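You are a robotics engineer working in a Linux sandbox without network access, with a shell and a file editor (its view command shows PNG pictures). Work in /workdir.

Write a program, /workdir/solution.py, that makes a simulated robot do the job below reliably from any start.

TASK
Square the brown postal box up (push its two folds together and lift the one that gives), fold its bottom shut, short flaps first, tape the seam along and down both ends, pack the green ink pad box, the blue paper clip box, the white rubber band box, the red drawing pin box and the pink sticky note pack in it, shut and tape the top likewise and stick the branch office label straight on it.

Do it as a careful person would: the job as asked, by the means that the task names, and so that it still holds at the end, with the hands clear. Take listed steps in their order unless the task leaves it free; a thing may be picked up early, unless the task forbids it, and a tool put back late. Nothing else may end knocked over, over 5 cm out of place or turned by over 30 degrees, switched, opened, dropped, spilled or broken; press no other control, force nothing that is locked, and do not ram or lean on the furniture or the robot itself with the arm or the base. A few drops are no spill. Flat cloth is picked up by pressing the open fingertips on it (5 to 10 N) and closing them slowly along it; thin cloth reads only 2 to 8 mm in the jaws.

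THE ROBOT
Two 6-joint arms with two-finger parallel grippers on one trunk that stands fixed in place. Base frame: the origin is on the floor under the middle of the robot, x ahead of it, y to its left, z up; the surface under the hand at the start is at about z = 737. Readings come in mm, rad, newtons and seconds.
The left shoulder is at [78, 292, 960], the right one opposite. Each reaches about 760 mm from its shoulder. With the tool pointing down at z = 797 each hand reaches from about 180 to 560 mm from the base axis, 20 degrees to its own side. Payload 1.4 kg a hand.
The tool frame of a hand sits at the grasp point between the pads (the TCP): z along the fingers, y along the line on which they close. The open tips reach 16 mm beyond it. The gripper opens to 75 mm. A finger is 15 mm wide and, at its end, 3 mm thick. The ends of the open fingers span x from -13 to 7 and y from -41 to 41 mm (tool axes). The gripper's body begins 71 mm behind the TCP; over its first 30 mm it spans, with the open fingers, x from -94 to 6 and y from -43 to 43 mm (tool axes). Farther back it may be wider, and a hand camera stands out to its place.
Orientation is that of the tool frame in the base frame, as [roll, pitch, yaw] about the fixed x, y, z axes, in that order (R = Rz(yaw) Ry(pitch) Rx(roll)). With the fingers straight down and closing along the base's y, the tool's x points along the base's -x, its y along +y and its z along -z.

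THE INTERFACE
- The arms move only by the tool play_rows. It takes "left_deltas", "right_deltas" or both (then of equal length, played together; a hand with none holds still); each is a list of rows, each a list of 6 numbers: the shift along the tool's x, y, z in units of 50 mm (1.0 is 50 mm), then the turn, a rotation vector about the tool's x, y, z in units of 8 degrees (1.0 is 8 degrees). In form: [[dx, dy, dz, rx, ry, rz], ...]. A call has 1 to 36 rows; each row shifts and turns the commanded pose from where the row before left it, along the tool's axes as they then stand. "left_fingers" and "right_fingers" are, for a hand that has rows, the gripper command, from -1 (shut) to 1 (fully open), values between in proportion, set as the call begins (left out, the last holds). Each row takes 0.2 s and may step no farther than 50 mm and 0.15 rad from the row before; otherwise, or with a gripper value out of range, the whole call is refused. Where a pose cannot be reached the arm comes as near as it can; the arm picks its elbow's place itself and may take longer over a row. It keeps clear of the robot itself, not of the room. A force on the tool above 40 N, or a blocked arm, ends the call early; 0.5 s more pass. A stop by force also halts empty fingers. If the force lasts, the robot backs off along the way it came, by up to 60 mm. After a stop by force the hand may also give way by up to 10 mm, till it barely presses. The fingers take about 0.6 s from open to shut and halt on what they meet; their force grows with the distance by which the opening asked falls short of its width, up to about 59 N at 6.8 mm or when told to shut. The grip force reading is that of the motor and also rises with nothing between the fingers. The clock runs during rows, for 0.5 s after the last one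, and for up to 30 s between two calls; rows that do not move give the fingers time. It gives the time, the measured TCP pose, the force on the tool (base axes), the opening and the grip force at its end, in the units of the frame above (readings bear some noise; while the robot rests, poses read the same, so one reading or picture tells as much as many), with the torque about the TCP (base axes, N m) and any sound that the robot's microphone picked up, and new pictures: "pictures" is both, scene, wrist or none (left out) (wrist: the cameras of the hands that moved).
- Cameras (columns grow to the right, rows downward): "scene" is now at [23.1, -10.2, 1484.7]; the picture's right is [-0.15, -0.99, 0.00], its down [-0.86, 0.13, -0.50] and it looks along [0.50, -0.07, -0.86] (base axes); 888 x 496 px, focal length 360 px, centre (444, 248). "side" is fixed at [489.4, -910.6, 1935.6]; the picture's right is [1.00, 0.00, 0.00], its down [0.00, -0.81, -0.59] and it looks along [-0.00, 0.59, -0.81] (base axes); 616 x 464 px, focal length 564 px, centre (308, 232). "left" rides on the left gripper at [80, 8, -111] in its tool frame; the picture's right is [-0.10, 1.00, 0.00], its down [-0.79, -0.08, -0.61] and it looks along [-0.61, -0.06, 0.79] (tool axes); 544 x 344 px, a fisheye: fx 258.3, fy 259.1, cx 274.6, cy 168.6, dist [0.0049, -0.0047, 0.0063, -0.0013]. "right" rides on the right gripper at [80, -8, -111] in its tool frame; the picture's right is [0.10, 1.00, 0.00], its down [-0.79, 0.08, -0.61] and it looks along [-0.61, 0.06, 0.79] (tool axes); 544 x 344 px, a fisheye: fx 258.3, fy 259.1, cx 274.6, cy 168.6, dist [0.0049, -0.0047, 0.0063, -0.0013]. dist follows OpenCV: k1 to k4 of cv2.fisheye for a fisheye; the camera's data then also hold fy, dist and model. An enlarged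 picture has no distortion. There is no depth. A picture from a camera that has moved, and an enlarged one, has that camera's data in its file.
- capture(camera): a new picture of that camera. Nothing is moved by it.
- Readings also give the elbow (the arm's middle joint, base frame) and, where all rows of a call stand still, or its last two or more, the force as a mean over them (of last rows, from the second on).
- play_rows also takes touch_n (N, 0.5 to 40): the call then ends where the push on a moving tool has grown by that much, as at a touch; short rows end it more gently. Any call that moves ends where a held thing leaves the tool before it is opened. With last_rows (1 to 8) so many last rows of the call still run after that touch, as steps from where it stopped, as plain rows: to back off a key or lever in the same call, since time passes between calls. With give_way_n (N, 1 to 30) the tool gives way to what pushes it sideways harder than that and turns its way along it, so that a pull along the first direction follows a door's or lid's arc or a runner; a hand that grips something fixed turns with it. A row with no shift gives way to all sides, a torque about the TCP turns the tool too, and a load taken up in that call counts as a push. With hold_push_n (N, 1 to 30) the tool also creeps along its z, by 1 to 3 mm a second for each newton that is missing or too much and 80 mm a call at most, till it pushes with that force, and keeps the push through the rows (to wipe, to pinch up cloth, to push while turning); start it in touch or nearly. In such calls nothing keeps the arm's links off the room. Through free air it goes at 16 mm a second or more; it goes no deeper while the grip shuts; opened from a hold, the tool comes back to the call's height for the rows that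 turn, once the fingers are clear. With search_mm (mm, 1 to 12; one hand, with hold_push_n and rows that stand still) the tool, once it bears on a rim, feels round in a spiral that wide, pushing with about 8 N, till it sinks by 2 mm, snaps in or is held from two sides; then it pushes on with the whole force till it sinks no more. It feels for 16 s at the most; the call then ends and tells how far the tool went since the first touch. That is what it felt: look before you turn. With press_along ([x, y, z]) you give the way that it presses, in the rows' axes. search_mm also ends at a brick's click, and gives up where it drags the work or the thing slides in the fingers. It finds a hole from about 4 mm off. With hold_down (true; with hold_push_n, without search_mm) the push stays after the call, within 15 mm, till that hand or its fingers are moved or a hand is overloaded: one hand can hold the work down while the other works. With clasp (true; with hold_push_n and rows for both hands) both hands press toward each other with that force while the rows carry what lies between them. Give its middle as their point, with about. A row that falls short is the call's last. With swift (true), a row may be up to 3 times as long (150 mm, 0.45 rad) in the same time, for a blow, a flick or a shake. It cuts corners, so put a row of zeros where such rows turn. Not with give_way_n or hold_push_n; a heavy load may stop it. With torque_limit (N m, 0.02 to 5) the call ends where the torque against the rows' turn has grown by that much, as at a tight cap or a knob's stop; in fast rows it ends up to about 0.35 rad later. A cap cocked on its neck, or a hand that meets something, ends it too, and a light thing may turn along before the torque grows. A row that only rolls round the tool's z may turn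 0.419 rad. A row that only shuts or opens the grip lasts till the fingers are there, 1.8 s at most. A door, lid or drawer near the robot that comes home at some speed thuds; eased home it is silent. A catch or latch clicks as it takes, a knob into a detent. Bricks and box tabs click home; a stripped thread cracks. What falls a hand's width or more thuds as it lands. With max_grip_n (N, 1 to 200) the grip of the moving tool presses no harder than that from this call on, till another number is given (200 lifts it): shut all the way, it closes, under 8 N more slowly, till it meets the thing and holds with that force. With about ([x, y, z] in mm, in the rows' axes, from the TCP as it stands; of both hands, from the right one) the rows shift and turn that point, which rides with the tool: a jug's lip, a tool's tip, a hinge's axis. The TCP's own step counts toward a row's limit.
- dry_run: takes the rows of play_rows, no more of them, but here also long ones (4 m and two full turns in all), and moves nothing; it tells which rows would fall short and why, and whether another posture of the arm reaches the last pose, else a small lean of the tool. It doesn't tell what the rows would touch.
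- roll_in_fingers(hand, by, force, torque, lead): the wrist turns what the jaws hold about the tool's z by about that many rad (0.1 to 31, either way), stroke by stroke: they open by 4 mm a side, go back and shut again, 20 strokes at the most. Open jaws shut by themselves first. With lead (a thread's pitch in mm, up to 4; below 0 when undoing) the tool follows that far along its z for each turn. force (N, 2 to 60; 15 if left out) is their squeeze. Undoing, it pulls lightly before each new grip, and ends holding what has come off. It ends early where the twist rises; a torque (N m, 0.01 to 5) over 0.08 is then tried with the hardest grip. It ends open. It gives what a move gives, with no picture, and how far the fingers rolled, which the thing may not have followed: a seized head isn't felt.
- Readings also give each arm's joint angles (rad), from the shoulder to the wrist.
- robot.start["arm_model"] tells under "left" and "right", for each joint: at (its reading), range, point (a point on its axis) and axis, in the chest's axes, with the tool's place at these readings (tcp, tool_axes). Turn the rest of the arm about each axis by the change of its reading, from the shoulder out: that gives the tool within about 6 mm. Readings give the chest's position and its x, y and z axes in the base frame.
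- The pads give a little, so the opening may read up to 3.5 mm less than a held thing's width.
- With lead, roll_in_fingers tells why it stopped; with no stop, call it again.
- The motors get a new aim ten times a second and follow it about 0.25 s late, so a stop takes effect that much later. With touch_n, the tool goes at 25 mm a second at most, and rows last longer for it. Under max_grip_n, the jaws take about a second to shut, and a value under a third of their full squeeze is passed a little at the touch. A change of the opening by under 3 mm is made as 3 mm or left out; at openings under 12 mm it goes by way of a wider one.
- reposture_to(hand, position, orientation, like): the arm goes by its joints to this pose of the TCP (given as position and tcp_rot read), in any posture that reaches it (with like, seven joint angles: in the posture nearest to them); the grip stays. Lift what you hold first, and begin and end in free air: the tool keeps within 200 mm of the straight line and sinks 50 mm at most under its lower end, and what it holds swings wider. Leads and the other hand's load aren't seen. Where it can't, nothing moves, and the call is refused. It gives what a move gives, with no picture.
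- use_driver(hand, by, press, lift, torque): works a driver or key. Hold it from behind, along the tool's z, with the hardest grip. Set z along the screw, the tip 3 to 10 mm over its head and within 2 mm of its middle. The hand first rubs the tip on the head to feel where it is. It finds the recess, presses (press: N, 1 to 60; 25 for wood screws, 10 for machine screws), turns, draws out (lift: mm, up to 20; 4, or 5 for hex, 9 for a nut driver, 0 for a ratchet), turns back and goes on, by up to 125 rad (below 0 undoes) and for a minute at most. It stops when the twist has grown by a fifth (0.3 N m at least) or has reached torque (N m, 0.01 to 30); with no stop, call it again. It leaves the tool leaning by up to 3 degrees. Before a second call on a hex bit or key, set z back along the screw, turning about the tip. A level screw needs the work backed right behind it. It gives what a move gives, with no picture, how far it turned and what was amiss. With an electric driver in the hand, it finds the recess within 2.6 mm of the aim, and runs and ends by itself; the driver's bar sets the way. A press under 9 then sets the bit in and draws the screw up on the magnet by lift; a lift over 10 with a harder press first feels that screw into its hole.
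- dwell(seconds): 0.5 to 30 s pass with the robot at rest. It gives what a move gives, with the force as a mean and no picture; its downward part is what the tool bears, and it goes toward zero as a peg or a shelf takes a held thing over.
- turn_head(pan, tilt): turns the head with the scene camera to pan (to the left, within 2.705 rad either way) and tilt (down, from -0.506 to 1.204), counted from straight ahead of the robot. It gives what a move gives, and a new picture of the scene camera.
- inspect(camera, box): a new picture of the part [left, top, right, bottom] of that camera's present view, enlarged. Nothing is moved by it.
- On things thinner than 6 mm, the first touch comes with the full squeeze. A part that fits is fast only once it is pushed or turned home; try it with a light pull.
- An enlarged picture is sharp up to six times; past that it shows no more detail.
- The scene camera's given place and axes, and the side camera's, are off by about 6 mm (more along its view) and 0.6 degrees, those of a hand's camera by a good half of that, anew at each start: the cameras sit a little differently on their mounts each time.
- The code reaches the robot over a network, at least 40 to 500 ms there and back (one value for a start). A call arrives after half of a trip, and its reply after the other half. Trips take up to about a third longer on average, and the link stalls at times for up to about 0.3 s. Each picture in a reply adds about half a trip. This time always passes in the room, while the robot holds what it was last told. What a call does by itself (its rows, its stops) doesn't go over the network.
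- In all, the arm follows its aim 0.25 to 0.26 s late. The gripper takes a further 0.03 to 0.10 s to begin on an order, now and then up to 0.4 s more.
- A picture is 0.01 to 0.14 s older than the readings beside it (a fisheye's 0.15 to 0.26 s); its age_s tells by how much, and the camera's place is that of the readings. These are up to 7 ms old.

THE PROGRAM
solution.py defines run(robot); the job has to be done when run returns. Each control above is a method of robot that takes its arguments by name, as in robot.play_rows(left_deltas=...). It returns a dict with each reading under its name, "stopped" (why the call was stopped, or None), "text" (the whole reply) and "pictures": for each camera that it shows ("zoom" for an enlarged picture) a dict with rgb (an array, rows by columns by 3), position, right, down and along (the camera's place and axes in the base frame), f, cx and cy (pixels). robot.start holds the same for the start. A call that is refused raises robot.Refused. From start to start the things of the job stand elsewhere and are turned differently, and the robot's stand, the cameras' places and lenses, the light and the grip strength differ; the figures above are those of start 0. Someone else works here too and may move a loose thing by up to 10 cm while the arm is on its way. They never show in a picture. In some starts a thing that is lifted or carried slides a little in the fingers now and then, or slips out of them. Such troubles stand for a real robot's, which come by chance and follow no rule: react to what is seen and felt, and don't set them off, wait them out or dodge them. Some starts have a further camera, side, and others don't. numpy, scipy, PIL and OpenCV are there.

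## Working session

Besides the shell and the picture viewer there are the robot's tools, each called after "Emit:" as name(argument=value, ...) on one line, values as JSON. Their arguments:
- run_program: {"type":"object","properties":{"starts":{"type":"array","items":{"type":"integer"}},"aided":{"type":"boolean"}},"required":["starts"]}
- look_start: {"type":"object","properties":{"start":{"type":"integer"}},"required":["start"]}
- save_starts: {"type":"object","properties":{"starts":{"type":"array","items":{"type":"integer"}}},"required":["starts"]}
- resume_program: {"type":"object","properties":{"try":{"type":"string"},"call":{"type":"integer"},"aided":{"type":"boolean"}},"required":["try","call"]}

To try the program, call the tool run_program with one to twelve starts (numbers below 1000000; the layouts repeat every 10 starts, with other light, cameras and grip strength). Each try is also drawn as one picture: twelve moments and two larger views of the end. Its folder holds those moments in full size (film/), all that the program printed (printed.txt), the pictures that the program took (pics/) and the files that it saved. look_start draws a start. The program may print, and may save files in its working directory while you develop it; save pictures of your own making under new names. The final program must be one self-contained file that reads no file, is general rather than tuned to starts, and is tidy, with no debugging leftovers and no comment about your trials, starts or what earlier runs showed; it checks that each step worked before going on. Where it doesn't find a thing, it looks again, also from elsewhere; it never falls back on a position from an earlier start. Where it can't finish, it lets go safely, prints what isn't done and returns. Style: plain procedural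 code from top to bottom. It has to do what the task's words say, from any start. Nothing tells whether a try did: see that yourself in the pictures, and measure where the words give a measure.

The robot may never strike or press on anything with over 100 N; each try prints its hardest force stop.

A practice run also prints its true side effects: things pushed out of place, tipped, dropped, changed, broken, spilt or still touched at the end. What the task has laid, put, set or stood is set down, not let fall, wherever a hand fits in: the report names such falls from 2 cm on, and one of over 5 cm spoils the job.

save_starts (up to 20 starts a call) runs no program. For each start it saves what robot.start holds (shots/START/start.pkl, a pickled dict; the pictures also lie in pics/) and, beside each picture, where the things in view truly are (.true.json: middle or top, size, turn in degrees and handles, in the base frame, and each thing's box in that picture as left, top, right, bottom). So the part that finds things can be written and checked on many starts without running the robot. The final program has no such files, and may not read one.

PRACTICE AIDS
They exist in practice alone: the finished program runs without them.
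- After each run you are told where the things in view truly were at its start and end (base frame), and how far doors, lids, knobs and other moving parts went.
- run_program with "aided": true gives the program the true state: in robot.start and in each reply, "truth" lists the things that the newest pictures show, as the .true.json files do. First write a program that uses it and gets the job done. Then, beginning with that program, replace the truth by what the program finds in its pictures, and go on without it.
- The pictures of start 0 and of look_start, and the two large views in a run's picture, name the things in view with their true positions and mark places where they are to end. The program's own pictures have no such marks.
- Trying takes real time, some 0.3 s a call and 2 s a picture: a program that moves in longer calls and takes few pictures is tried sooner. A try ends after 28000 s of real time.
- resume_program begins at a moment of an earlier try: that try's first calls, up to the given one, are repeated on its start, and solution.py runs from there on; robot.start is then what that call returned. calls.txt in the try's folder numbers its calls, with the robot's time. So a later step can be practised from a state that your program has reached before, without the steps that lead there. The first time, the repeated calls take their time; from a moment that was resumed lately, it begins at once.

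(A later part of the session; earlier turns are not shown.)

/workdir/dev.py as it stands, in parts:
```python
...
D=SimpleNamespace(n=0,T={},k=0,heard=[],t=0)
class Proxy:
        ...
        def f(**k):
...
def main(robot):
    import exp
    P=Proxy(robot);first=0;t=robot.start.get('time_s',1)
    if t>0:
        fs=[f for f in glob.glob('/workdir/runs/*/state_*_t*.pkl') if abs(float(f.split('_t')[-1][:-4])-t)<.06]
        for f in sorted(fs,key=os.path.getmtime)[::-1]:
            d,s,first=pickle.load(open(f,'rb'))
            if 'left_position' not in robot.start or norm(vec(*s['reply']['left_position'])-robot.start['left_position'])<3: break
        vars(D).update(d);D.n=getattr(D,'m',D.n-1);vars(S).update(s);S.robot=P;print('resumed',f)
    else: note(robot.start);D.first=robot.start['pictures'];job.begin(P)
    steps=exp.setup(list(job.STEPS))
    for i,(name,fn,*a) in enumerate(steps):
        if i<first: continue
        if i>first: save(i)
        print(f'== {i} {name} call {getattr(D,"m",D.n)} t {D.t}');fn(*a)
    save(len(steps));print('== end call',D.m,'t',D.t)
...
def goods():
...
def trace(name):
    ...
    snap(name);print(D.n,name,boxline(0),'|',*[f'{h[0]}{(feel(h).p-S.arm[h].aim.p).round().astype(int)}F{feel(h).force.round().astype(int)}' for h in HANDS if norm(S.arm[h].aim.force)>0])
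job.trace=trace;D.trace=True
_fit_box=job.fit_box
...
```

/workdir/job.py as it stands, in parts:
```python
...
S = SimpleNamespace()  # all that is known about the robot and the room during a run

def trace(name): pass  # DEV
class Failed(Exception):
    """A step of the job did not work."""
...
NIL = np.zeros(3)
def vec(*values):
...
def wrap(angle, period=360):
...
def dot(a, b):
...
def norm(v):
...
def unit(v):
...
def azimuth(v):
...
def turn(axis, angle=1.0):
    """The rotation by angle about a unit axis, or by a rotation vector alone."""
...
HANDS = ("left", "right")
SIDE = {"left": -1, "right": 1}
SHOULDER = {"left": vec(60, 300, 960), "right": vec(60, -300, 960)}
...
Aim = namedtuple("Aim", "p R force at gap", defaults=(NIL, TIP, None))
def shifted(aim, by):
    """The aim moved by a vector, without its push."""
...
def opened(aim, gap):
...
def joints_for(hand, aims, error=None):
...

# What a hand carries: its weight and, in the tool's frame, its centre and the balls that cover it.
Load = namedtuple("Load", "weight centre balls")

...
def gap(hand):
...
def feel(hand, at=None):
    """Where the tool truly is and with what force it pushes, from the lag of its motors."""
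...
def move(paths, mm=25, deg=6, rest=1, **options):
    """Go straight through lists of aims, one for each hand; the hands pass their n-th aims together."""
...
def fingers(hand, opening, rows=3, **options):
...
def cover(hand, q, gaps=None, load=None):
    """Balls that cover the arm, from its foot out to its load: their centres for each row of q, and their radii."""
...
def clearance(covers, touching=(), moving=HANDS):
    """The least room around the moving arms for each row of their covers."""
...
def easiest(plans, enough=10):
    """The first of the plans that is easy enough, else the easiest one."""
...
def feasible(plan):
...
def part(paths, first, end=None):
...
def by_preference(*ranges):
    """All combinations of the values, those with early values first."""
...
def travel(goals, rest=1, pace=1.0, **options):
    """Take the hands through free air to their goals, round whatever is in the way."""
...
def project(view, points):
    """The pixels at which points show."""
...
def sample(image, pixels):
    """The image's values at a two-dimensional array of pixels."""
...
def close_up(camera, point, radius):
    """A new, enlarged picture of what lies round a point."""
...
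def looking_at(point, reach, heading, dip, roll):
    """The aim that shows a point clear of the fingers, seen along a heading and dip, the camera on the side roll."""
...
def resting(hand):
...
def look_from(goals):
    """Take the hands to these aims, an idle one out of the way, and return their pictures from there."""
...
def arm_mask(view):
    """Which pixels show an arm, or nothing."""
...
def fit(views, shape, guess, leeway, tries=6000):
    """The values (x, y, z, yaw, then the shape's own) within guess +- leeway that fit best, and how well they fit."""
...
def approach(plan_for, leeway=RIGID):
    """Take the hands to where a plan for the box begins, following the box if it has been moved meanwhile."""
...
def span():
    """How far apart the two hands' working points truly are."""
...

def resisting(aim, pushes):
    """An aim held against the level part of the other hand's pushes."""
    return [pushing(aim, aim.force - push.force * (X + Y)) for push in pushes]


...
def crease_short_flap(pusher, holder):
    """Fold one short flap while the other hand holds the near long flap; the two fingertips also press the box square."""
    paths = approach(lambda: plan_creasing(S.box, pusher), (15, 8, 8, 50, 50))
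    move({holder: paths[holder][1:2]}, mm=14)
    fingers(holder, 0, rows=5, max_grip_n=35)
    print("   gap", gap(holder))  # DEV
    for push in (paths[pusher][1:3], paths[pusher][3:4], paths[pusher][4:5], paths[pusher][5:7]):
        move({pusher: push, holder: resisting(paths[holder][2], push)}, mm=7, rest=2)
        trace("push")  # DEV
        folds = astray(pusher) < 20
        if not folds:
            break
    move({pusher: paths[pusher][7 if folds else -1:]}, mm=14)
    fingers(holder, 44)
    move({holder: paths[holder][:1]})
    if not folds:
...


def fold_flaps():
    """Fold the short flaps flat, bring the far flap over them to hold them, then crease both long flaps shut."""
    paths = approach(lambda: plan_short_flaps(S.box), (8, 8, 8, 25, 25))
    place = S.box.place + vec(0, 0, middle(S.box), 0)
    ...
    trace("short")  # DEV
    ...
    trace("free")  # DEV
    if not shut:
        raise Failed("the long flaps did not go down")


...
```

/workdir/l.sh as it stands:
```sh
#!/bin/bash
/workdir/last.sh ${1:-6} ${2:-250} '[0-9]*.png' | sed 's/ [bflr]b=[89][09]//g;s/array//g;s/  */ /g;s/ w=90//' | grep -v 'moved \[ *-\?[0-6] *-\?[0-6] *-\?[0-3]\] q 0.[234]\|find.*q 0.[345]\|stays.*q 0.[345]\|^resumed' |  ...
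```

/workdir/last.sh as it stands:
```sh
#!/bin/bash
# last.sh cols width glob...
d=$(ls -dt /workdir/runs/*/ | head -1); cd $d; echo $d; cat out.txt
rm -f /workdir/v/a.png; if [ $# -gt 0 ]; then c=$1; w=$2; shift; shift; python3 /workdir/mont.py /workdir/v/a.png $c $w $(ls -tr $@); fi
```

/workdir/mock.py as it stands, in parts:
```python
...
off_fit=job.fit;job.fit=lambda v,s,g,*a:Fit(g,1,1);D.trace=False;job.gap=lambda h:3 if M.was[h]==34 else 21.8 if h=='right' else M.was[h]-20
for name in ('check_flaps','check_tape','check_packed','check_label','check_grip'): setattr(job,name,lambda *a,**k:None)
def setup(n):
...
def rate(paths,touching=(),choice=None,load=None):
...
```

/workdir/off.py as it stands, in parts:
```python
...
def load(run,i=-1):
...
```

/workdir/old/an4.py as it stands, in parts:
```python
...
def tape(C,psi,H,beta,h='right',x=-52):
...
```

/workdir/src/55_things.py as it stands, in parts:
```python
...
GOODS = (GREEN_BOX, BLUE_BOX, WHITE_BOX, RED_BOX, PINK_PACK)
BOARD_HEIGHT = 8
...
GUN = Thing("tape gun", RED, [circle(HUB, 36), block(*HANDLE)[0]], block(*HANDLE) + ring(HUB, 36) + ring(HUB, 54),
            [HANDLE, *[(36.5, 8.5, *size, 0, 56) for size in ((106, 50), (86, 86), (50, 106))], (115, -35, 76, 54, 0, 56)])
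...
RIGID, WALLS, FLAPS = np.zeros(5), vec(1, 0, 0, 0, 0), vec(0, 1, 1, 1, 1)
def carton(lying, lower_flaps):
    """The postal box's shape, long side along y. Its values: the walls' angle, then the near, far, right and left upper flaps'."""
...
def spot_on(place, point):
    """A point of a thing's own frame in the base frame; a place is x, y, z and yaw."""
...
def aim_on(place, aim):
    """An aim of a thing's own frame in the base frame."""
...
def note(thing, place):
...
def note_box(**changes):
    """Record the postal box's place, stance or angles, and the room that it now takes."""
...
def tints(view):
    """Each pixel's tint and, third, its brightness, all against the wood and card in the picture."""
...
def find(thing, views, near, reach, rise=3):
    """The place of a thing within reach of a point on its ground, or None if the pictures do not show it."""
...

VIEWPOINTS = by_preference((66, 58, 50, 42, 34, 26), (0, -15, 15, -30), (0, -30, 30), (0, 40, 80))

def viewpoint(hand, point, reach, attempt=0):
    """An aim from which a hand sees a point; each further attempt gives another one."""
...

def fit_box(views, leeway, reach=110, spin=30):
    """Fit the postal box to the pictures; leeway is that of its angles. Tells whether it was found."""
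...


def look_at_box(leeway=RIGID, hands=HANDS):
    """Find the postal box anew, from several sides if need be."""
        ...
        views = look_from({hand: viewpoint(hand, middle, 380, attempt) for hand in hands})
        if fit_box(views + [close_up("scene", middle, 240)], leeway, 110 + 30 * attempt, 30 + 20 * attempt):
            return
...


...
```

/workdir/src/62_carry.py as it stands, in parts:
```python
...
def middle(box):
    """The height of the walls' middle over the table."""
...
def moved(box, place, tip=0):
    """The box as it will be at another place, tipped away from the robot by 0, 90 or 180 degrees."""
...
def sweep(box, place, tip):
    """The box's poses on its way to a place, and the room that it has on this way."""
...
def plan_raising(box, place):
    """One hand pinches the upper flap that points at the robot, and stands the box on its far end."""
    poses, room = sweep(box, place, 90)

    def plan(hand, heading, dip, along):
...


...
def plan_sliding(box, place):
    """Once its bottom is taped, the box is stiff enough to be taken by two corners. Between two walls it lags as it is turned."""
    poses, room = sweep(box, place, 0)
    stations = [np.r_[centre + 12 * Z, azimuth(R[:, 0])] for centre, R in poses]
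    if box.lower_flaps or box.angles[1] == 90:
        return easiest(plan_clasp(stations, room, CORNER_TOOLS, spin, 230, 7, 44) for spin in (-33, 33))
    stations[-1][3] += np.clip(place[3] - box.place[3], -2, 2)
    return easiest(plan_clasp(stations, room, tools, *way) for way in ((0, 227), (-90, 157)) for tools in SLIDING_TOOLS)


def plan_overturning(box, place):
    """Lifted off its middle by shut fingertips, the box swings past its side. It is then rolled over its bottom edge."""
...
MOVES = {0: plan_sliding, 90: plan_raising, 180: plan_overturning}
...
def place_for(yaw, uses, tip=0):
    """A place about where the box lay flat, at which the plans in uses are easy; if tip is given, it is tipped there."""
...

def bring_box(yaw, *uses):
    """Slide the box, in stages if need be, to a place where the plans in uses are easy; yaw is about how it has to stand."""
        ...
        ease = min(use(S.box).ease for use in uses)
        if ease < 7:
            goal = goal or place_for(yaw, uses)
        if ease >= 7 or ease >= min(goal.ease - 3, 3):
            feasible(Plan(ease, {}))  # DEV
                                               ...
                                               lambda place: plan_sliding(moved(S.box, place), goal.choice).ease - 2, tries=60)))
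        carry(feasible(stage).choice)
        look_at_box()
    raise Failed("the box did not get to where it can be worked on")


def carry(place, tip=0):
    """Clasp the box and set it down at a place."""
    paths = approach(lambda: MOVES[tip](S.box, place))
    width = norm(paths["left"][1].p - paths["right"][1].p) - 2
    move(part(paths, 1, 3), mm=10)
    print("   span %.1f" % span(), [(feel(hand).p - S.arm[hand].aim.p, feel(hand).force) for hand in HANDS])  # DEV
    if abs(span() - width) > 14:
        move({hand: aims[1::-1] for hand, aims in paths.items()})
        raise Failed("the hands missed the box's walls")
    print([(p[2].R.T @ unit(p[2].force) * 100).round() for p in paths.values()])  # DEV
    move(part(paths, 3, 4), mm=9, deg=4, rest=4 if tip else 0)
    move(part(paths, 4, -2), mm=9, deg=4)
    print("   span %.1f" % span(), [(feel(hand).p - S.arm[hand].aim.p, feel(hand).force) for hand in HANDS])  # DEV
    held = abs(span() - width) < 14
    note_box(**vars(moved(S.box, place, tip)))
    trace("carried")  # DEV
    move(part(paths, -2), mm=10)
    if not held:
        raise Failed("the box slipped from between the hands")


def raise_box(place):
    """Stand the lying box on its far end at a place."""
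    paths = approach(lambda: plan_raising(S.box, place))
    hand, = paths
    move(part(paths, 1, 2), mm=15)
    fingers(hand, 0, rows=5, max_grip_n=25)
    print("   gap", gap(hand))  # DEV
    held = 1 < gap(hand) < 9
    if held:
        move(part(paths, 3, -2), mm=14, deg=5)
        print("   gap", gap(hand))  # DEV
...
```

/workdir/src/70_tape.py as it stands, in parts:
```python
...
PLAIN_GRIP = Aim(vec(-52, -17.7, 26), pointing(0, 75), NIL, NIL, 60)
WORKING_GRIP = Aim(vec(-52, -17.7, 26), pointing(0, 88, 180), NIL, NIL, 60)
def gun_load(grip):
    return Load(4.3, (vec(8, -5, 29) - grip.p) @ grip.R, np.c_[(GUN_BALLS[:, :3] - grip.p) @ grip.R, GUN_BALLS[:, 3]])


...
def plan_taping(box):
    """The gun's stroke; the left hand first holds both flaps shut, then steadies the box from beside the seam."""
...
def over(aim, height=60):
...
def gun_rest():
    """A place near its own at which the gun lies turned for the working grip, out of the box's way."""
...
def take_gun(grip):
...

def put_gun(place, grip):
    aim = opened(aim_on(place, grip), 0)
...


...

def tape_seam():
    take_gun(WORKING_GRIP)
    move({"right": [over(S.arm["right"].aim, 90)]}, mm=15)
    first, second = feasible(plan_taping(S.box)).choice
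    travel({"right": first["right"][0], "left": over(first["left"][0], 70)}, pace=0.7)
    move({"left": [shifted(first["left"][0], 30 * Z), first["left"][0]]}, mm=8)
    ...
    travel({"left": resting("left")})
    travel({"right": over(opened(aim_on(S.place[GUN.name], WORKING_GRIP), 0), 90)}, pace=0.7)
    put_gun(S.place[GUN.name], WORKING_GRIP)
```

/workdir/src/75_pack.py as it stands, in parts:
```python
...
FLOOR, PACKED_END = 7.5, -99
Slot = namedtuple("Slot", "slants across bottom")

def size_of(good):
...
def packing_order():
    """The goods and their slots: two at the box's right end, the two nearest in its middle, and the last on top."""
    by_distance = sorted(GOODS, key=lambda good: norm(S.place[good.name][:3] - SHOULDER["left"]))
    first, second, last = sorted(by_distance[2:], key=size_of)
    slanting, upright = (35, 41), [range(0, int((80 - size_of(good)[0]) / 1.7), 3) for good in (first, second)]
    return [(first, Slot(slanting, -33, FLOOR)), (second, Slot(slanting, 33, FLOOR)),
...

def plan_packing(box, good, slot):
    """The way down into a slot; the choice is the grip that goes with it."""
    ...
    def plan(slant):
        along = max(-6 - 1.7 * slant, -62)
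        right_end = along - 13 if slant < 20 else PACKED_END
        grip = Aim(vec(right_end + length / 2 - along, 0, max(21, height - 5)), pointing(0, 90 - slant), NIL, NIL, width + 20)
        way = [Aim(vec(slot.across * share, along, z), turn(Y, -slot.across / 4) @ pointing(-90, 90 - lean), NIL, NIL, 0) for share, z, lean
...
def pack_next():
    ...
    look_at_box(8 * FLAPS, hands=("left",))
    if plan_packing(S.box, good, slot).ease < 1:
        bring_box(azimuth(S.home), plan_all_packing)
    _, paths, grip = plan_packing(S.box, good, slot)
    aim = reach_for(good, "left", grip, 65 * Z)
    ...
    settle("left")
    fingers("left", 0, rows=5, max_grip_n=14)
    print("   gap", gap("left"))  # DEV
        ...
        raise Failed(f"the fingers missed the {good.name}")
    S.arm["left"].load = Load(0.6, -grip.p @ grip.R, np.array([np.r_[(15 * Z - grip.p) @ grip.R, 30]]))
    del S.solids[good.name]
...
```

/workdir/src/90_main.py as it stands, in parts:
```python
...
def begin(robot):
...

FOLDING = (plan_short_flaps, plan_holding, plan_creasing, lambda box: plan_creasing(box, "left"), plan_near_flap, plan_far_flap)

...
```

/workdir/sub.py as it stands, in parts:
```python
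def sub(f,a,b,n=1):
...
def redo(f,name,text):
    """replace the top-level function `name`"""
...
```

```bash
cd /workdir && python3 - <<'E'
from sub import *
redo('55','fit_box','''
def fit_box(views, leeway, reach=110, spin=30, others=()):
    """Fit the postal box to the pictures, as it is noted or in one of the other stances; leeway is that of its angles."""
    fits = [(fit(views, carton(box.lying, box.lower_flaps), np.r_[S.box.place[:2], S.table, S.box.place[3], box.angles],
                 np.r_[reach, reach, 3, spin, leeway], int(reach * spin * 2)), box) for box in (S.box, *others)]
    (values, _, quality), box = max(fits, key=lambda pair: pair[0].support)
    print("   box", values[[0, 1, 3, 4, 5, 6, 7, 8]].round().astype(int), "moved", (values[:4] - S.box.place)[[0, 1, 3]].round().astype(int), "q %.2f" % quality, "OTHER" * (box is not S.box), end=" ")  # DEV
    if quality > 0.13:
        note_box(place=vec(*values[:2], S.table, values[3]), angles=values[4:], lying=box.lying, lower_flaps=box.lower_flaps)
    return quality > 0.13
''')
sub('55','hands=HANDS):','hands=HANDS, others=()):');sub('55','30 + 20 * attempt):','30 + 20 * attempt, others):')
s=open('src/55_things.py').read();i=s.index('VIEWPOINTS =');j=s.index('def fit_box');s=s[:i]+'''def viewpoint(hand, point, reach, attempt=0, swings=(0, -15, 15, -30)):
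    """An aim from which a hand sees a point, swung outward round it by one of the swings; each further attempt gives another."""
    ahead = azimuth(point - SHOULDER[hand]) + (0, 25, -25)[attempt % 3]

    def plan(dip, swing, roll, back):
        heading = ahead + SIDE[hand] * swing
        return rate({hand: [looking_at(point, reach + back + 40 * attempt, heading, dip, heading + 180 + SIDE[hand] * roll)]})
    choices = by_preference((66, 58, 50, 42, 34, 26), swings, (0, -30, 30), (0, 40, 80))
    return feasible(easiest(itertools.starmap(plan, choices), enough=15)).paths[hand][0]


def look_for(thing, hand):
    """Find a thing anew near where it was last seen, from several sides if need be."""
    last = S.place[thing.name]
    for attempt in range(3):
        views = look_from({hand: viewpoint(hand, last[:3] + 40 * Z, 290, attempt)}) + [close_up("scene", last[:3], 240)]
        place = find(thing, views, last[:3], 130 + 60 * attempt)
        if place is not None and norm(place - last) > 20:  # it may have left the board, so its height is taken anew
            views += look_from({hand: viewpoint(hand, place[:3] + 40 * Z, 250, 1 + attempt % 2)})
            place = find(thing, views, np.r_[place[:2], S.table + BOARD_HEIGHT / 2 * (thing in GOODS)], 30, rise=6)
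        if place is not None:
            return note(thing, place)
    raise Failed(f"the {thing.name} was not found")


'''+s[j:];open('src/55_things.py','w').write(s)
sub('20','"weight centre balls"','"thing grip weight centre balls"')
sub('20',"# What a hand carries: its weight and,","# What a hand carries and by which grip: its weight and,")
sub('70','Load(4.3,','Load(GUN, grip, 4.3,');sub('75','Load(0.6,','Load(good, grip, 0.6,')
sub('75','"slants across bottom"','"slants across right_end bottom"')
sub('75',s_:=open('src/75_pack.py').read().split('key=size_of)\n')[1].split('\n\n\n')[0],'''    slanting = (35, 41)
    ends = [(first, Slot(slanting, -33, PACKED_END, FLOOR)), (second, Slot(slanting, 33, PACKED_END, FLOOR))]
    middles = [(good, Slot(range(0, int((80 - size_of(other)[0]) / 1.7), 3), slot.across, PACKED_END + size_of(other)[0] + 9, FLOOR))
               for good, (other, slot) in zip(by_distance[1::-1], ends)]
    return ends + middles + [(last, Slot(slanting, 26, PACKED_END, FLOOR + size_of(second)[2]))]''')
sub('75','''        right_end = along - 13 if slant < 20 else PACKED_END
        grip = Aim(vec(right_end + length / 2 - along, 0,''','''        grip = Aim(vec(min(slot.right_end - along, -13) + length / 2, 0,''')
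sub('75','max_grip_n=14','max_grip_n=22')
sub('62','''    """One hand pinches the upper flap that points at the robot, and stands the box on its far end."""
    poses, room = sweep(box, place, 90)
''','''    """One hand pinches the upper flap of the lying box and stands it on its far end, or leads the standing box by this flap."""
    poses, room = sweep(box, place, 90 * box.lying)
    poses = poses if box.lying else [(centre, R @ turn(Y, 90)) for centre, R in poses]
''')
sub('62','''    poses, room = sweep(box, place, 0)
    stations''','''    if not box.lower_flaps and box.angles[2] < 20:
        return plan_raising(box, place)
    poses, room = sweep(box, place, 0)
    stations''')
sub('62','"""Once its bottom is taped, the box is stiff enough to be taken by two corners. Between two walls it lags as it is turned."""','"""The box is led by a flap while it is limp, between two walls once its bottom is folded, and by two corners once that is taped."""')
sub('62','place[3], -2, 2)','place[3], -2, 2)  # it lags as it is turned')
s=open('src/62_carry.py').read();s=s[:s.index('def carry(')]+'''def carry(place, tip=0):
    """Take the box to a place, tipping it on the way, and see how it has come to stand."""
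    paths = approach(lambda: MOVES[tip](S.box, place))
    stances = [moved(S.box, place, angle) for angle in range(0, tip + 1, 90)]
    (carry_clasped if len(paths) == 2 else carry_pinched)(paths)
    note_box(**vars(stances[-1]))
    look_at_box(0 * WALLS if S.box.lower_flaps or S.box.angles[2] > 20 else 10 * WALLS, others=stances[:-1])


def carry_clasped(paths):
    width = norm(paths["left"][1].p - paths["right"][1].p) - 2
    for first, end, rest in ((1, 3, 1), (3, 4, 4), (4, 7, 0), (7, -2, 2)):
        move(part(paths, first, end), mm=9, deg=4, rest=rest)
        print("   span %.1f" % (span() - width), end="")  # DEV
        if abs(span() - width) > 16:
            break
    trace("carried")  # DEV
    holds = {hand: S.arm[hand].aim for hand in HANDS}
    move({hand: [shifted(aim, NIL), shifted(aim, -16 * unit(aim.force) - (14 + aim.gap) * aim.R[:, 2])] for hand, aim in holds.items()}, mm=12)


def carry_pinched(paths):
    hand, = paths
    move(part(paths, 1, 2), mm=15)
    fingers(hand, 0, rows=5, max_grip_n=25)
    if 1 < gap(hand) < 9:
        move(part(paths, 3, -2), mm=14, deg=5)
    trace("raised")  # DEV
    fingers(hand, 34)
    move({hand: [shifted(S.arm[hand].aim, -65 * S.arm[hand].aim.R[:, 2])]})
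''';open('src/62_carry.py','w').write(s)
sub('62','0 * WALLS if','RIGID if')
sub('62','''        carry(feasible(stage).choice)
        look_at_box()
''','''        carry(feasible(stage).choice)
''')
sub('64','''    if not shut:
''','''    look_at_box(vec(5, 50, 50, 0, 0))
    if not shut or min(S.box.angles[1:3]) < 30:
''')
s=open('src/90_main.py').read();i=s.index('FOLDING =');j=s.index('\n',i);F=s[i:j]
sub('64','def resisting',F+'\n\n\ndef resisting')
sub('64','''    paths = approach(lambda: plan_creasing''','''    bring_box(azimuth(S.home), *FOLDING, enough=5 if pusher == "right" else -1)
    paths = approach(lambda: plan_creasing''')
sub('64','''    paths = approach(lambda: plan_short''','''    bring_box(azimuth(S.home), *FOLDING, enough=-1)
    paths = approach(lambda: plan_short''')
sub('62','def bring_box(yaw, *uses):','def bring_box(yaw, *uses, enough=5):');sub('62','ease < 7:','ease < enough:');sub('62','ease >= 7 or','ease >= enough or')
sub('75','''    if plan_packing(S.box, good, slot).ease < 1:
        bring_box(azimuth(S.home), plan_all_packing)
''','''    bring_box(azimuth(S.home), plan_all_packing, enough=0)
''')
s=s[:i]+'''def let_go():
    """After a mishap, take the hands off the box, and put back what they still hold."""
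    for hand in HANDS:
        arm, now = S.arm[hand], shifted(feel(hand, NIL), NIL)
        if arm.load and gap(hand) < 10:
            S.place[arm.load.thing.name], arm.load = np.r_[now.p[:2], S.table, 0], None
        way = [opened(now, 0 if arm.load else min(75, gap(hand) + 12))]
        while len(way) < 14 and clearance({hand: cover(hand, joints_for(hand, way[-1:])[0])})[0] < 15:
            steps = [shifted(way[-1], 15 * unit(Z - back * now.R[:, 2])) for back in ((2,) if len(way) < 3 else (0, 0.7, 2))]
            way.append(easiest((rate({hand: [step]}, tuple(S.solids), step) for step in steps), enough=2).choice)
        move({hand: way[:1] + list(itertools.takewhile(lambda aim: joints_for(hand, [aim])[1][0] > 0, way[1:]))}, mm=12)
    for hand in HANDS:
        if S.arm[hand].load:
            put_back(hand)


def stand_up():
    if S.box.lying:
        carry(place_for(azimuth(S.home), (), 90).choice if S.box.lower_flaps else place_for(azimuth(S.home), FOLDING, 90).choice, 90)
    if S.box.lying:
        raise Failed("the box still lies on its side")


def turn_for_taping():
    bring_box(azimuth(S.home) + 55, plan_taping)


def overturn():
    if not S.box.lower_flaps:
        bring_box(azimuth(S.home) + 20, lambda box: plan_overturning(box, box.place))
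        carry(place_for(S.box.place[3], (), 180).choice, 180)
    stand_up()
    if not S.box.lower_flaps:
        raise Failed("the box still stands bottom up")


def set_for_packing():
    S.packing = packing_order()
    bring_box(azimuth(S.home), plan_all_packing)


def shutting(end):
    return [(f"creasing the right {end} flap", crease_short_flap, "right", "left"),
            (f"creasing the left {end} flap", crease_short_flap, "left", "right"),
            (f"folding the {end} shut", fold_flaps),
            (f"turning the box for taping its {end}", turn_for_taping),
            (f"taping the {end}", tape_seam)]


STEPS = [("looking round", survey),
         ("squaring the box up", square_up),
         ("standing it bottom up", stand_up),
         *shutting("bottom"),
         ("turning the box over", overturn),
         ("setting it for packing", set_for_packing),
         *[(f"packing thing {index + 1} of {len(GOODS)}", pack_next) for index in range(len(GOODS))],
         *shutting("top"),
         ("putting the tape gun back", put_gun_home),
         ("sticking the label on", stick_label)]
ATTEMPTS = 4


def carried_out(name, step, *arguments):
    """Try a step until it has worked, letting go after each mishap. Tells whether it did."""
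    for _ in range(ATTEMPTS):
        try:
            step(*arguments)
            return True
        except (Failed, S.robot.Refused) as mishap:
            print(f"Trouble with {name}: {mishap}.")
            troubled()  # DEV
        for _ in range(2):
            try:
                let_go()
                break
            except (Failed, S.robot.Refused) as mishap:
                print(f"Trouble with letting go: {mishap}.")
    return False


def run(robot):
    begin(robot)
    to_do = list(STEPS)
    while to_do and carried_out(*to_do[0]):
        del to_do[0]
    carried_out("taking the hands away", travel, {hand: resting(hand) for hand in HANDS})
    print("Not done: " + "; ".join(name for name, *_ in to_do) + "." if to_do else "The parcel is packed, taped and labelled.")
''';open('src/90_main.py','w').write(s)
sub('00','def trace(name): pass  # DEV','def trace(name): pass  # DEV\ndef troubled(): pass  # DEV')
s=open('src/70_tape.py').read();i=s.index('def put_gun');s=s[:i]+'''def set_down(hand, place):
    """Lower what a hand holds on to a place just below, and leave it there."""
    thing, grip = S.arm[hand].load[:2]
    aim = opened(aim_on(place, grip), 0)
    move({hand: [over(aim, 12), aim]}, mm=8)
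    S.arm[hand].load = None
    note(thing, place)
    move({hand: [aim, opened(aim, grip.gap)]}, rest=2)
    move({hand: [over(S.arm[hand].aim)]})


def put_back(hand):
    thing, grip = S.arm[hand].load[:2]
    travel({hand: over(opened(aim_on(S.place[thing.name], grip), 0), 70)}, pace=0.7)
    set_down(hand, S.place[thing.name])


def plan_gun_grip(grip, *places):
    aims = [aim_on(place, grip) for place in places]
    return rate({"right": aims + [over(aim) for aim in aims]}, (GUN.name, "table"), grip)


def turn_gun(place):
    """Lift the gun a little and lay it down at a place near by."""
    grip = easiest(plan_gun_grip(grip, S.place[GUN.name], place) for grip in (PLAIN_GRIP, WORKING_GRIP)).choice
    take_gun(grip)
    move({"right": [over(S.arm["right"].aim, 15)]}, mm=8)
    move({"right": [over(opened(aim_on(place, grip), 0), 15)]}, mm=12, deg=5)
    set_down("right", place)


def put_gun_home():
    turn_gun(S.gun_home)
    look_for(GUN, "right")
    miss = S.place[GUN.name] - S.gun_home
    if norm(miss[:2]) > 25 or abs(wrap(miss[3])) > 15:
        raise Failed("the tape gun is not back in its place")


TAPE_TINT = vec(0.17, -0.3, 0)


def bare_stretches():
    """Look along the seam and down both ends; returns how many of these three stretches are seen to lack tape."""
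    top = S.box.place + vec(0, 0, middle(S.box) + 47.3, 0)
    views = look_from({hand: viewpoint(hand, spot_on(top, -80 * SIDE[hand] * Y), 330, swings=swings)
                       for hand, swings in (("left", (0, -15, 15)), ("right", (65, 50, 30, 0)))})
    stretches = [(Z, np.arange(-100, 101, 10)[:, None] * Y)] + [(end, 114 * end - np.arange(8, 30, 3)[:, None] * Z) for end in (Y, -Y)]
    bare = 0
    for normal, line in stretches:
        shares = []
        for view in views:
            points = spot_on(top, line[:, None] + vec(0, -45, 45)[:, None] * X)
            pixels = project(view, points)
            facing = unit(view.p - points[:, 0]) @ turn(Z, top[3]) @ normal
            seen = (sample(np.float32(~arm_mask(view)), pixels) > 0.9).all(1) & (facing > 0.25)
            colour = sample(tints(view), pixels) @ TAPE_TINT / dot(TAPE_TINT, TAPE_TINT)
            if seen.mean() > 0.5:
                shares.append((colour[:, 0] - colour[:, 1:].mean(1) > 0.4)[seen].mean())
                print("   tape", normal.astype(int), "%.1f %.1f" % (shares[-1], np.median(colour[:, 0] - colour[:, 1:].mean(1))), end="")  # DEV
        bare += max(shares, default=1) < 0.8
    return bare


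'''+s[s.index('def tape_seam'):];open('src/70_tape.py','w').write(s)
sub('70','''    take_gun(WORKING_GRIP)
    move({"right": [over(S.arm["right"].aim, 90)]}, mm=15)
    first, second = feasible(plan_taping(S.box)).choice
''','''    """Roll one strip up the right end, along the seam and down the left end."""
    if plan_gun_grip(WORKING_GRIP, S.place[GUN.name]).ease < -2:
        turn_gun(gun_rest())
    look_at_box(vec(0, 40, 40, 0, 0))
    bring_box(azimuth(S.home) + 55, plan_taping, enough=-1)
    first, second = feasible(plan_taping(S.box)).choice
    take_gun(WORKING_GRIP)
    move({"right": [over(S.arm["right"].aim, 90)]}, mm=15)
''')
sub('70','''    travel({"right": over(opened(aim_on(S.place[GUN.name], WORKING_GRIP), 0), 90)}, pace=0.7)
    put_gun(S.place[GUN.name], WORKING_GRIP)
''','''    put_back("right")
    look_at_box(vec(0, 45, 45, 0, 0))
    if min(S.box.angles[1:3]) < 75 or bare_stretches():
        raise Failed("the tape does not hold the seam from end to end")
    note_box(angles=90 * (WALLS + FLAPS))
''')
sub('dev.py',"print(f'== {i} {name} call {getattr(D,\"m\",D.n)} t {D.t}');fn(*a)","print(f'== {i} {fn.__name__} call {getattr(D,\"m\",D.n)} t {D.t}')\n        if not job.carried_out(name,fn,*a): return print('GAVE UP')")
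sub('dev.py',"job.trace=trace;","def troubled():\n    D.k+=1;print(D.n,'  in',*[f.name for f in traceback.extract_tb(sys.exc_info()[2])[1:]]);trace('trouble')\n    if D.k>getattr(D,'patience',3): raise SystemError('enough')\njob.troubled=troubled;job.trace=trace;")
sub('dev.py',"S.robot=P;print","S.robot=P;D.k=0;print")
sub('mock.py',"('check_flaps',","('bare_stretches',")
E
cat > exp.py <<'E'
from dev import *
def setup(steps):
    S.packing=packing_order();f=steps[15];steps[15]=('c',lambda:(goods(),f[1](*f[2:])))
    return steps[:2]+steps[:21]
E
python3 build.py; cat wrapper.py;./mocks.sh 6
```

```text
import sys,os; sys.path.insert(0,'/workdir'); sys.dont_write_bytecode=True
os.environ.setdefault('OMP_NUM_THREADS','1')
import dev
def run(robot): dev.run(robot)
L 6 [457. -46. 742.   3.]
  1 square_up [ 0 -7  0] 0s {'r:tape g': 0} 
  10 pack_next [-64  57   7] 0s {'l:pink s': -19} 
  11 pack_next [-64  57   7] 0s {'l:red dr': -15} 
  12 pack_next [-64  57   7] 0s {'l:green ': -13} 
  13 pack_next [-64  57   7] 0s {'l:white ': -17} 
  14 pack_next [-64  57   7] 0s {'l:blue p': -14} 
  sim 679s calls 257 cpu 13s
```

Emit:
resume_program(try="064_start6", call=190, aided=true)

```text
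start 6: the program ran to its end; ended at 461 s after 0 calls; force stops 0; side effects: none; picture: runs/068_start6/film.png
truly, at the start (base frame, mm): brown postal box middle [453.0, 29.0, 744.0], turned -87.0 degrees; green ink pad box middle [482.0, 236.0, 761.0], turned 87.0 degrees; brown postal box inside top [413.0, 27.0, 820.0], turned -87.0 degrees; blue paper clip box middle [592.0, 231.0, 763.0], turned 87.0 degrees; white rubber band box middle [418.0, 329.0, 765.0], turned 87.0 degrees; red drawing pin box middle [600.0, 320.0, 764.0], turned 87.0 degrees; pink sticky note pack middle [512.0, 324.0, 766.0], turned 87.0 degrees; branch office label middle [492.0, -503.0, 817.0], turned -90.0 degrees; brown postal box back bottom flap middle [377.0, -125.0, 753.0], turned to 0.0 degrees (shut 90.0, open 0.0); brown postal box right bottom flap middle [383.0, -160.0, 746.0], turned to -0.0 degrees (shut 90.0, open 0.0); goods board middle [506.0, 280.0, 746.0], turned 87.0 degrees; brown postal box front bottom flap middle [369.0, 25.0, 744.0], turned to 0.0 degrees (shut 90.0, open 0.0); brown postal box left bottom flap middle [371.0, 60.0, 750.0], turned to 0.0 degrees (shut 90.0, open 0.0); brown postal box back wall middle [461.0, -120.0, 753.0], turned to 178.0 degrees (shut 90.0, open 0.0); brown postal box right wall middle [463.0, -156.0, 746.0], turned to 2.0 degrees (shut 90.0, open 0.0); brown postal box left wall middle [451.0, 64.0, 750.0], turned to 2.0 degrees (shut 90.0, open 0.0)
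truly, at the end (base frame, mm): brown postal box middle [480.0, 39.0, 789.0], turned -85.0 degrees; green ink pad box middle [482.0, 236.0, 761.0], turned 87.0 degrees; blue paper clip box middle [592.0, 231.0, 763.0], turned 87.0 degrees; white rubber band box middle [418.0, 329.0, 765.0], turned 87.0 degrees; red drawing pin box middle [600.0, 320.0, 764.0], turned 87.0 degrees; pink sticky note pack middle [512.0, 324.0, 766.0], turned 87.0 degrees; branch office label middle [492.0, -503.0, 817.0], turned -90.0 degrees; brown postal box back top flap middle [327.0, 26.0, 873.0], turned to 1.0 degrees (shut 90.0, open 0.0); brown postal box left top flap middle [394.0, 144.0, 869.0], turned to 0.0 degrees (shut 90.0, open 0.0); brown postal box right top flap middle [413.0, -79.0, 869.0], turned to -0.0 degrees (shut 90.0, open 0.0); brown postal box front top flap middle [480.0, 39.0, 873.0], turned to 0.1 degrees (shut 90.0, open 0.0); brown postal box back wall middle [327.0, 26.0, 789.0], turned to 90.0 degrees (shut 90.0, open 0.0); brown postal box left wall middle [394.0, 144.0, 789.0], turned to 90.0 degrees (shut 90.0, open 0.0); brown postal box right wall middle [413.0, -79.0, 789.0], turned to 90.0 degrees (shut 90.0, open 0.0); brown postal box right bottom flap middle [410.0, -41.0, 747.0], turned to 89.9 degrees (shut 90.0, open 0.0); brown postal box left bottom flap middle [397.0, 106.0, 747.0], turned to 89.9 degrees (shut 90.0, open 0.0)
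truly, parts that move: brown postal box back bottom flap turns from 90 (shut) to 0 (open) degrees: 0 at the start, 0 to 0 on the way, 0 at the end; brown postal box right bottom flap turns from 90 (shut) to 0 (open) degrees: -0 at the start, -0 to 89.9 on the way, 89.9 at the end; brown postal box front bottom flap turns from 90 (shut) to 0 (open) degrees: 0 at the start, 0 to 0 on the way, 0 at the end; brown postal box left bottom flap turns from 90 (shut) to 0 (open) degrees: 0 at the start, 0 to 89.9 on the way, 89.9 at the end; brown postal box back wall turns from 90 (shut) to 0 (open) degrees: 178 at the start, 90 to 178 on the way, 90 at the end; brown postal box right wall turns from 90 (shut) to 0 (open) degrees: 2 at the start, 2 to 90 on the way, 90 at the end; brown postal box left wall turns from 90 (shut) to 0 (open) degrees: 2 at the start, 2 to 90 on the way, 90 at the end; brown postal box back top flap turns from 90 (shut) to 0 (open) degrees: 1 at the start, 1 to 1 on the way, 1 at the end
```

```bash
cd /workdir && ./l.sh
```

```text
/workdir/runs/068_start6/
0 0 TypeError: Slot.__new__() missing 1 required positional argument: 'bottom'
ls: cannot access '[0-9]*.png': No such file or directory
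Traceback (most recent call last):
  File "/workdir/mont.py", line 15, in <module>
    mont(sys.argv[4:],sys.argv[1],int(sys.argv[2]),int(sys.argv[3]))
    ~~~~^^^^^^^^^^^^^^^^^^^^^^^^^^^^^^^^^^^^^^^^^^^^^^^^^^^^^^^^^^^^
  File "/workdir/mont.py", line 6, in mont
    W=max(i.width for i in ims);H=max(i.height for i in ims)
ValueError: max() iterable argument is empty
```

```bash
cd /workdir && ls && wc -l src/*.py && cat dev.py && cat exp.py && cat l.sh && cat sub.py && cat build.py
```

```text
__pycache__
build.py
dev.py
exp.py
job.py
l.sh
last.sh
lib.py
mock.py
mocks.sh
mont.py
off.py
old
outs.sh
pics
runs
shots
solution.py
src
start0
sub.py
t1.py
t2.py
v
vf.py
wrapper.py
   87 src/00_basics.py
  108 src/10_arm.py
  132 src/20_motion.py
  148 src/30_plan.py
  102 src/40_camera.py
  112 src/45_survey.py
  114 src/50_fit.py
  276 src/55_things.py
  118 src/60_square.py
  209 src/62_carry.py
  153 src/64_fold.py
  184 src/70_tape.py
   77 src/75_pack.py
   14 src/80_label.py
  102 src/90_main.py
 1936 total
"""dev harness: runs job.STEPS with truth logging, state pickles (auto resume) and hooks from exp.py"""
import sys,os,glob,pickle,contextlib,traceback,shutil,time,copy
import job
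from job import *
from PIL import Image
np.set_printoptions(precision=1,suppress=True,linewidth=220)
D=SimpleNamespace(n=0,T={},k=0,heard=[],t=0)
class Proxy:
    def __init__(s,r): s.r=r;s.start=r.start;s.Refused=r.Refused
    def __getattr__(s,name):
        def f(**k):
            r=getattr(s.r,name)(**k);D.n+=1;note(r)
            if r.get('stopped'): print(D.n,'STOPPED',r['stopped'])
            odd=[l for l in r['text'].split('\n') if 'reach' in l or 'short' in l or 'clear' in l]
            if odd: print(D.n,'TEXT',odd)
            if r.get('heard'): D.heard.append((D.n,r['heard']))
            return r
        return f
def note(r):
    if 'time_s' in r: D.t=r['time_s'];D.m=D.n
    for t in r.get('truth',[]) or []: D.T[t['name'].replace('brown postal box ','')]=dict(t,n=D.n)
def save(i):
    pickle.dump((vars(D),{k:v for k,v in vars(S).items() if k!='robot' and (k!='views' or i==1)},i),open(f'state_{i:02d}_{D.n}_t{D.t}.pkl','wb'))
def main(robot):
    import exp
    P=Proxy(robot);first=0;t=robot.start.get('time_s',1)
    if t>0:
        fs=[f for f in glob.glob('/workdir/runs/*/state_*_t*.pkl') if abs(float(f.split('_t')[-1][:-4])-t)<.06]
        for f in sorted(fs,key=os.path.getmtime)[::-1]:
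            d,s,first=pickle.load(open(f,'rb'))
            if 'left_position' not in robot.start or norm(vec(*s['reply']['left_position'])-robot.start['left_position'])<3: break
        vars(D).update(d);D.n=getattr(D,'m',D.n-1);vars(S).update(s);S.robot=P;D.k=0;print('resumed',f)
    else: note(robot.start);D.first=robot.start['pictures'];job.begin(P)
    steps=exp.setup(list(job.STEPS))
    for i,(name,fn,*a) in enumerate(steps):
        if i<first: continue
        if i>first: save(i)
        print(f'== {i} {fn.__name__} call {getattr(D,"m",D.n)} t {D.t}')
        if not job.carried_out(name,fn,*a): return print('GAVE UP')
    save(len(steps));print('== end call',D.m,'t',D.t)
def run(robot):
    shutil.copy('/workdir/exp.py','exp.txt');shutil.copy('/workdir/job.py','job.txt')
    with open('out.txt','w',buffering=1) as f, contextlib.redirect_stdout(f):
        try: main(robot)
        except Exception: print(D.n,D.t,''.join(traceback.format_exc().splitlines(True)[7:])[-900:])
        if D.heard: print('heard',[(n,str(h)[:40]) for n,h in D.heard][-12:])
PARTS={'brown postal box':('centre',(0,0,-76.7)),'back wall':('centre',(0,0,76.7)),'right wall':('centre',(111.7,0,0)),'left wall':('centre',(-111.7,0,0))}
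for _e,_s in (('bottom',-1),('top',1)):
    PARTS.update({f'front {_e} flap':('pivot',(0,45.5*_s,-76.7)),f'back {_e} flap':('pivot',(0,45.5*_s,76.7)),f'right {_e} flap':('pivot',(111.7,41.5*_s,0)),f'left {_e} flap':('pivot',(-111.7,41.5*_s,0))})
def boxpose(age=2):
    k=[n for n in PARTS if n in D.T and D.T[n]['n']>=D.n-age and PARTS[n][0] in D.T[n]]
    if len(k)<3: return None
    th=shear();a=np.array([PARTS[n][1] for n in k],float);b=np.array([D.T[n][PARTS[n][0]] for n in k])
    h=np.clip(a[:,2]+75,0,150);e=a[:,0]-np.clip(a[:,0],-110,110);a[:,0]+=h*cos(th)+e*(sin(th)-1);a[:,2]+=h*(sin(th)-1)-e*cos(th)
    R=Rotation.align_vectors(b-b.mean(0),a-a.mean(0))[0].as_matrix()
    return b.mean(0)-R@a.mean(0),R
def shear():
    c=[(D.T[n]['n'],180-D.T[n]['now'] if n=='back wall' else D.T[n]['now']) for n in('back wall','left wall','right wall') if n in D.T];return max(c)[1] if c else 90
def boxline(age=2):
    o=''.join(' '+''.join(w[0] for w in n.split()[:2])+'=%d'%D.T[n]['now'] for n in sorted(D.T,key=lambda n:n.split()[::-1]) if 'flap' in n and D.T[n]['n']>=D.n-age and abs(D.T[n]['now'])>2.5);b=boxpose(age)
    if not b: return '?'+o
    d=(b[0]-S.box.place[:3]-middle(S.box)*Z)@turn(Z,S.box.place[3]);tilt=np.degrees(np.arccos(min(1,abs(b[1][2]).max())))
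    return '%s yaw%+.1f'%(d,wrap(azimuth(b[1][:,0])+90-S.box.place[3],180))+(' TILT%.0f'%tilt if tilt>1.5 else '')+' w=%d'%shear()+o
def snap(name,point=None,radius=170,cam=None):
    pics=D.first;cam=cam or('side' if 'side' in pics else 'scene');point=S.box.place[:3]+(middle(S.box)+25)*Z if point is None else point
    if cam=='side' and cam not in S.view: S.view[cam]=view_of(pics[cam],cam)
    v=job.close_up(cam,point,radius);Image.fromarray(v.rgb).save(f'{D.n:03d}_{name.replace(" ","_")}.png');return v
def goods():
    b=boxpose(9)
    if b: print('  goods',*[f"{g.name[:2]}{((D.T[g.name]['centre']-b[0])@turn(Z,S.box.place[3])+vec(0,0,47.3)).round().astype(int)}" for g in GOODS if norm(D.T[g.name]['centre']-b[0])<130])
def trace(name):
    if not D.trace: return
    snap(name);print(D.n,name,boxline(0),'|',*[f'{h[0]}{(feel(h).p-S.arm[h].aim.p).round().astype(int)}F{feel(h).force.round().astype(int)}' for h in HANDS if norm(S.arm[h].aim.force)>0])
def troubled():
    D.k+=1;print(D.n,'  in',*[f.name for f in traceback.extract_tb(sys.exc_info()[2])[1:]]);trace('trouble')
    if D.k>getattr(D,'patience',3): raise SystemError('enough')
job.troubled=troubled;job.trace=trace;D.trace=True
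_fit_box=job.fit_box
def fit_box(views,*a):
    before=copy.deepcopy(S.box);r=_fit_box(views,*a)
    if hasattr(S,'robot'):
        print(D.n,'   true',boxline());pickle.dump((views,a,before,S.table,copy.deepcopy(D.T),D.n),open(f'fit_{D.n:03d}.pkl','wb'))
    return r
job.fit_box=fit_box
from dev import *
def setup(steps):
    S.packing=packing_order();f=steps[15];steps[15]=('c',lambda:(goods(),f[1](*f[2:])))
    return steps[:2]+steps[:21]
#!/bin/bash
/workdir/last.sh ${1:-6} ${2:-250} '[0-9]*.png' | sed 's/ [bflr]b=[89][09]//g;s/array//g;s/  */ /g;s/ w=90//' | grep -v 'moved \[ *-\?[0-6] *-\?[0-6] *-\?[0-3]\] q 0.[234]\|find.*q 0.[345]\|stays.*q 0.[345]\|^resumed' | cut -c1-150
def sub(f,a,b,n=1):
    f='/workdir/src/'+f if f[0].isdigit() else f
    import glob;f=glob.glob(f+'*')[0] if not f.endswith('.py') else f
    s=open(f).read();assert s.count(a)>=1,(f,a);open(f,'w').write(s.replace(a,b) if n==0 else s.replace(a,b,n))
def redo(f,name,text):
    """replace the top-level function `name`"""
    import glob,re;f=glob.glob('/workdir/src/'+f+'*')[0];s=open(f).read();i=s.index('def '+name+'(') if not s.count('\ndef '+name+'(') else s.index('\ndef '+name+'(')+1
    m=re.search(r'\n\n\n',s[i:]);j=i+m.start() if m else len(s)-1
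    open(f,'w').write(s[:i]+text.strip('\n')+s[j:] if text.strip() else s[:i]+s[j+3:])
import glob
s='\n\n'.join(open(f).read() for f in sorted(glob.glob('/workdir/src/*.py')))
open('/workdir/job.py','w').write(s)
```

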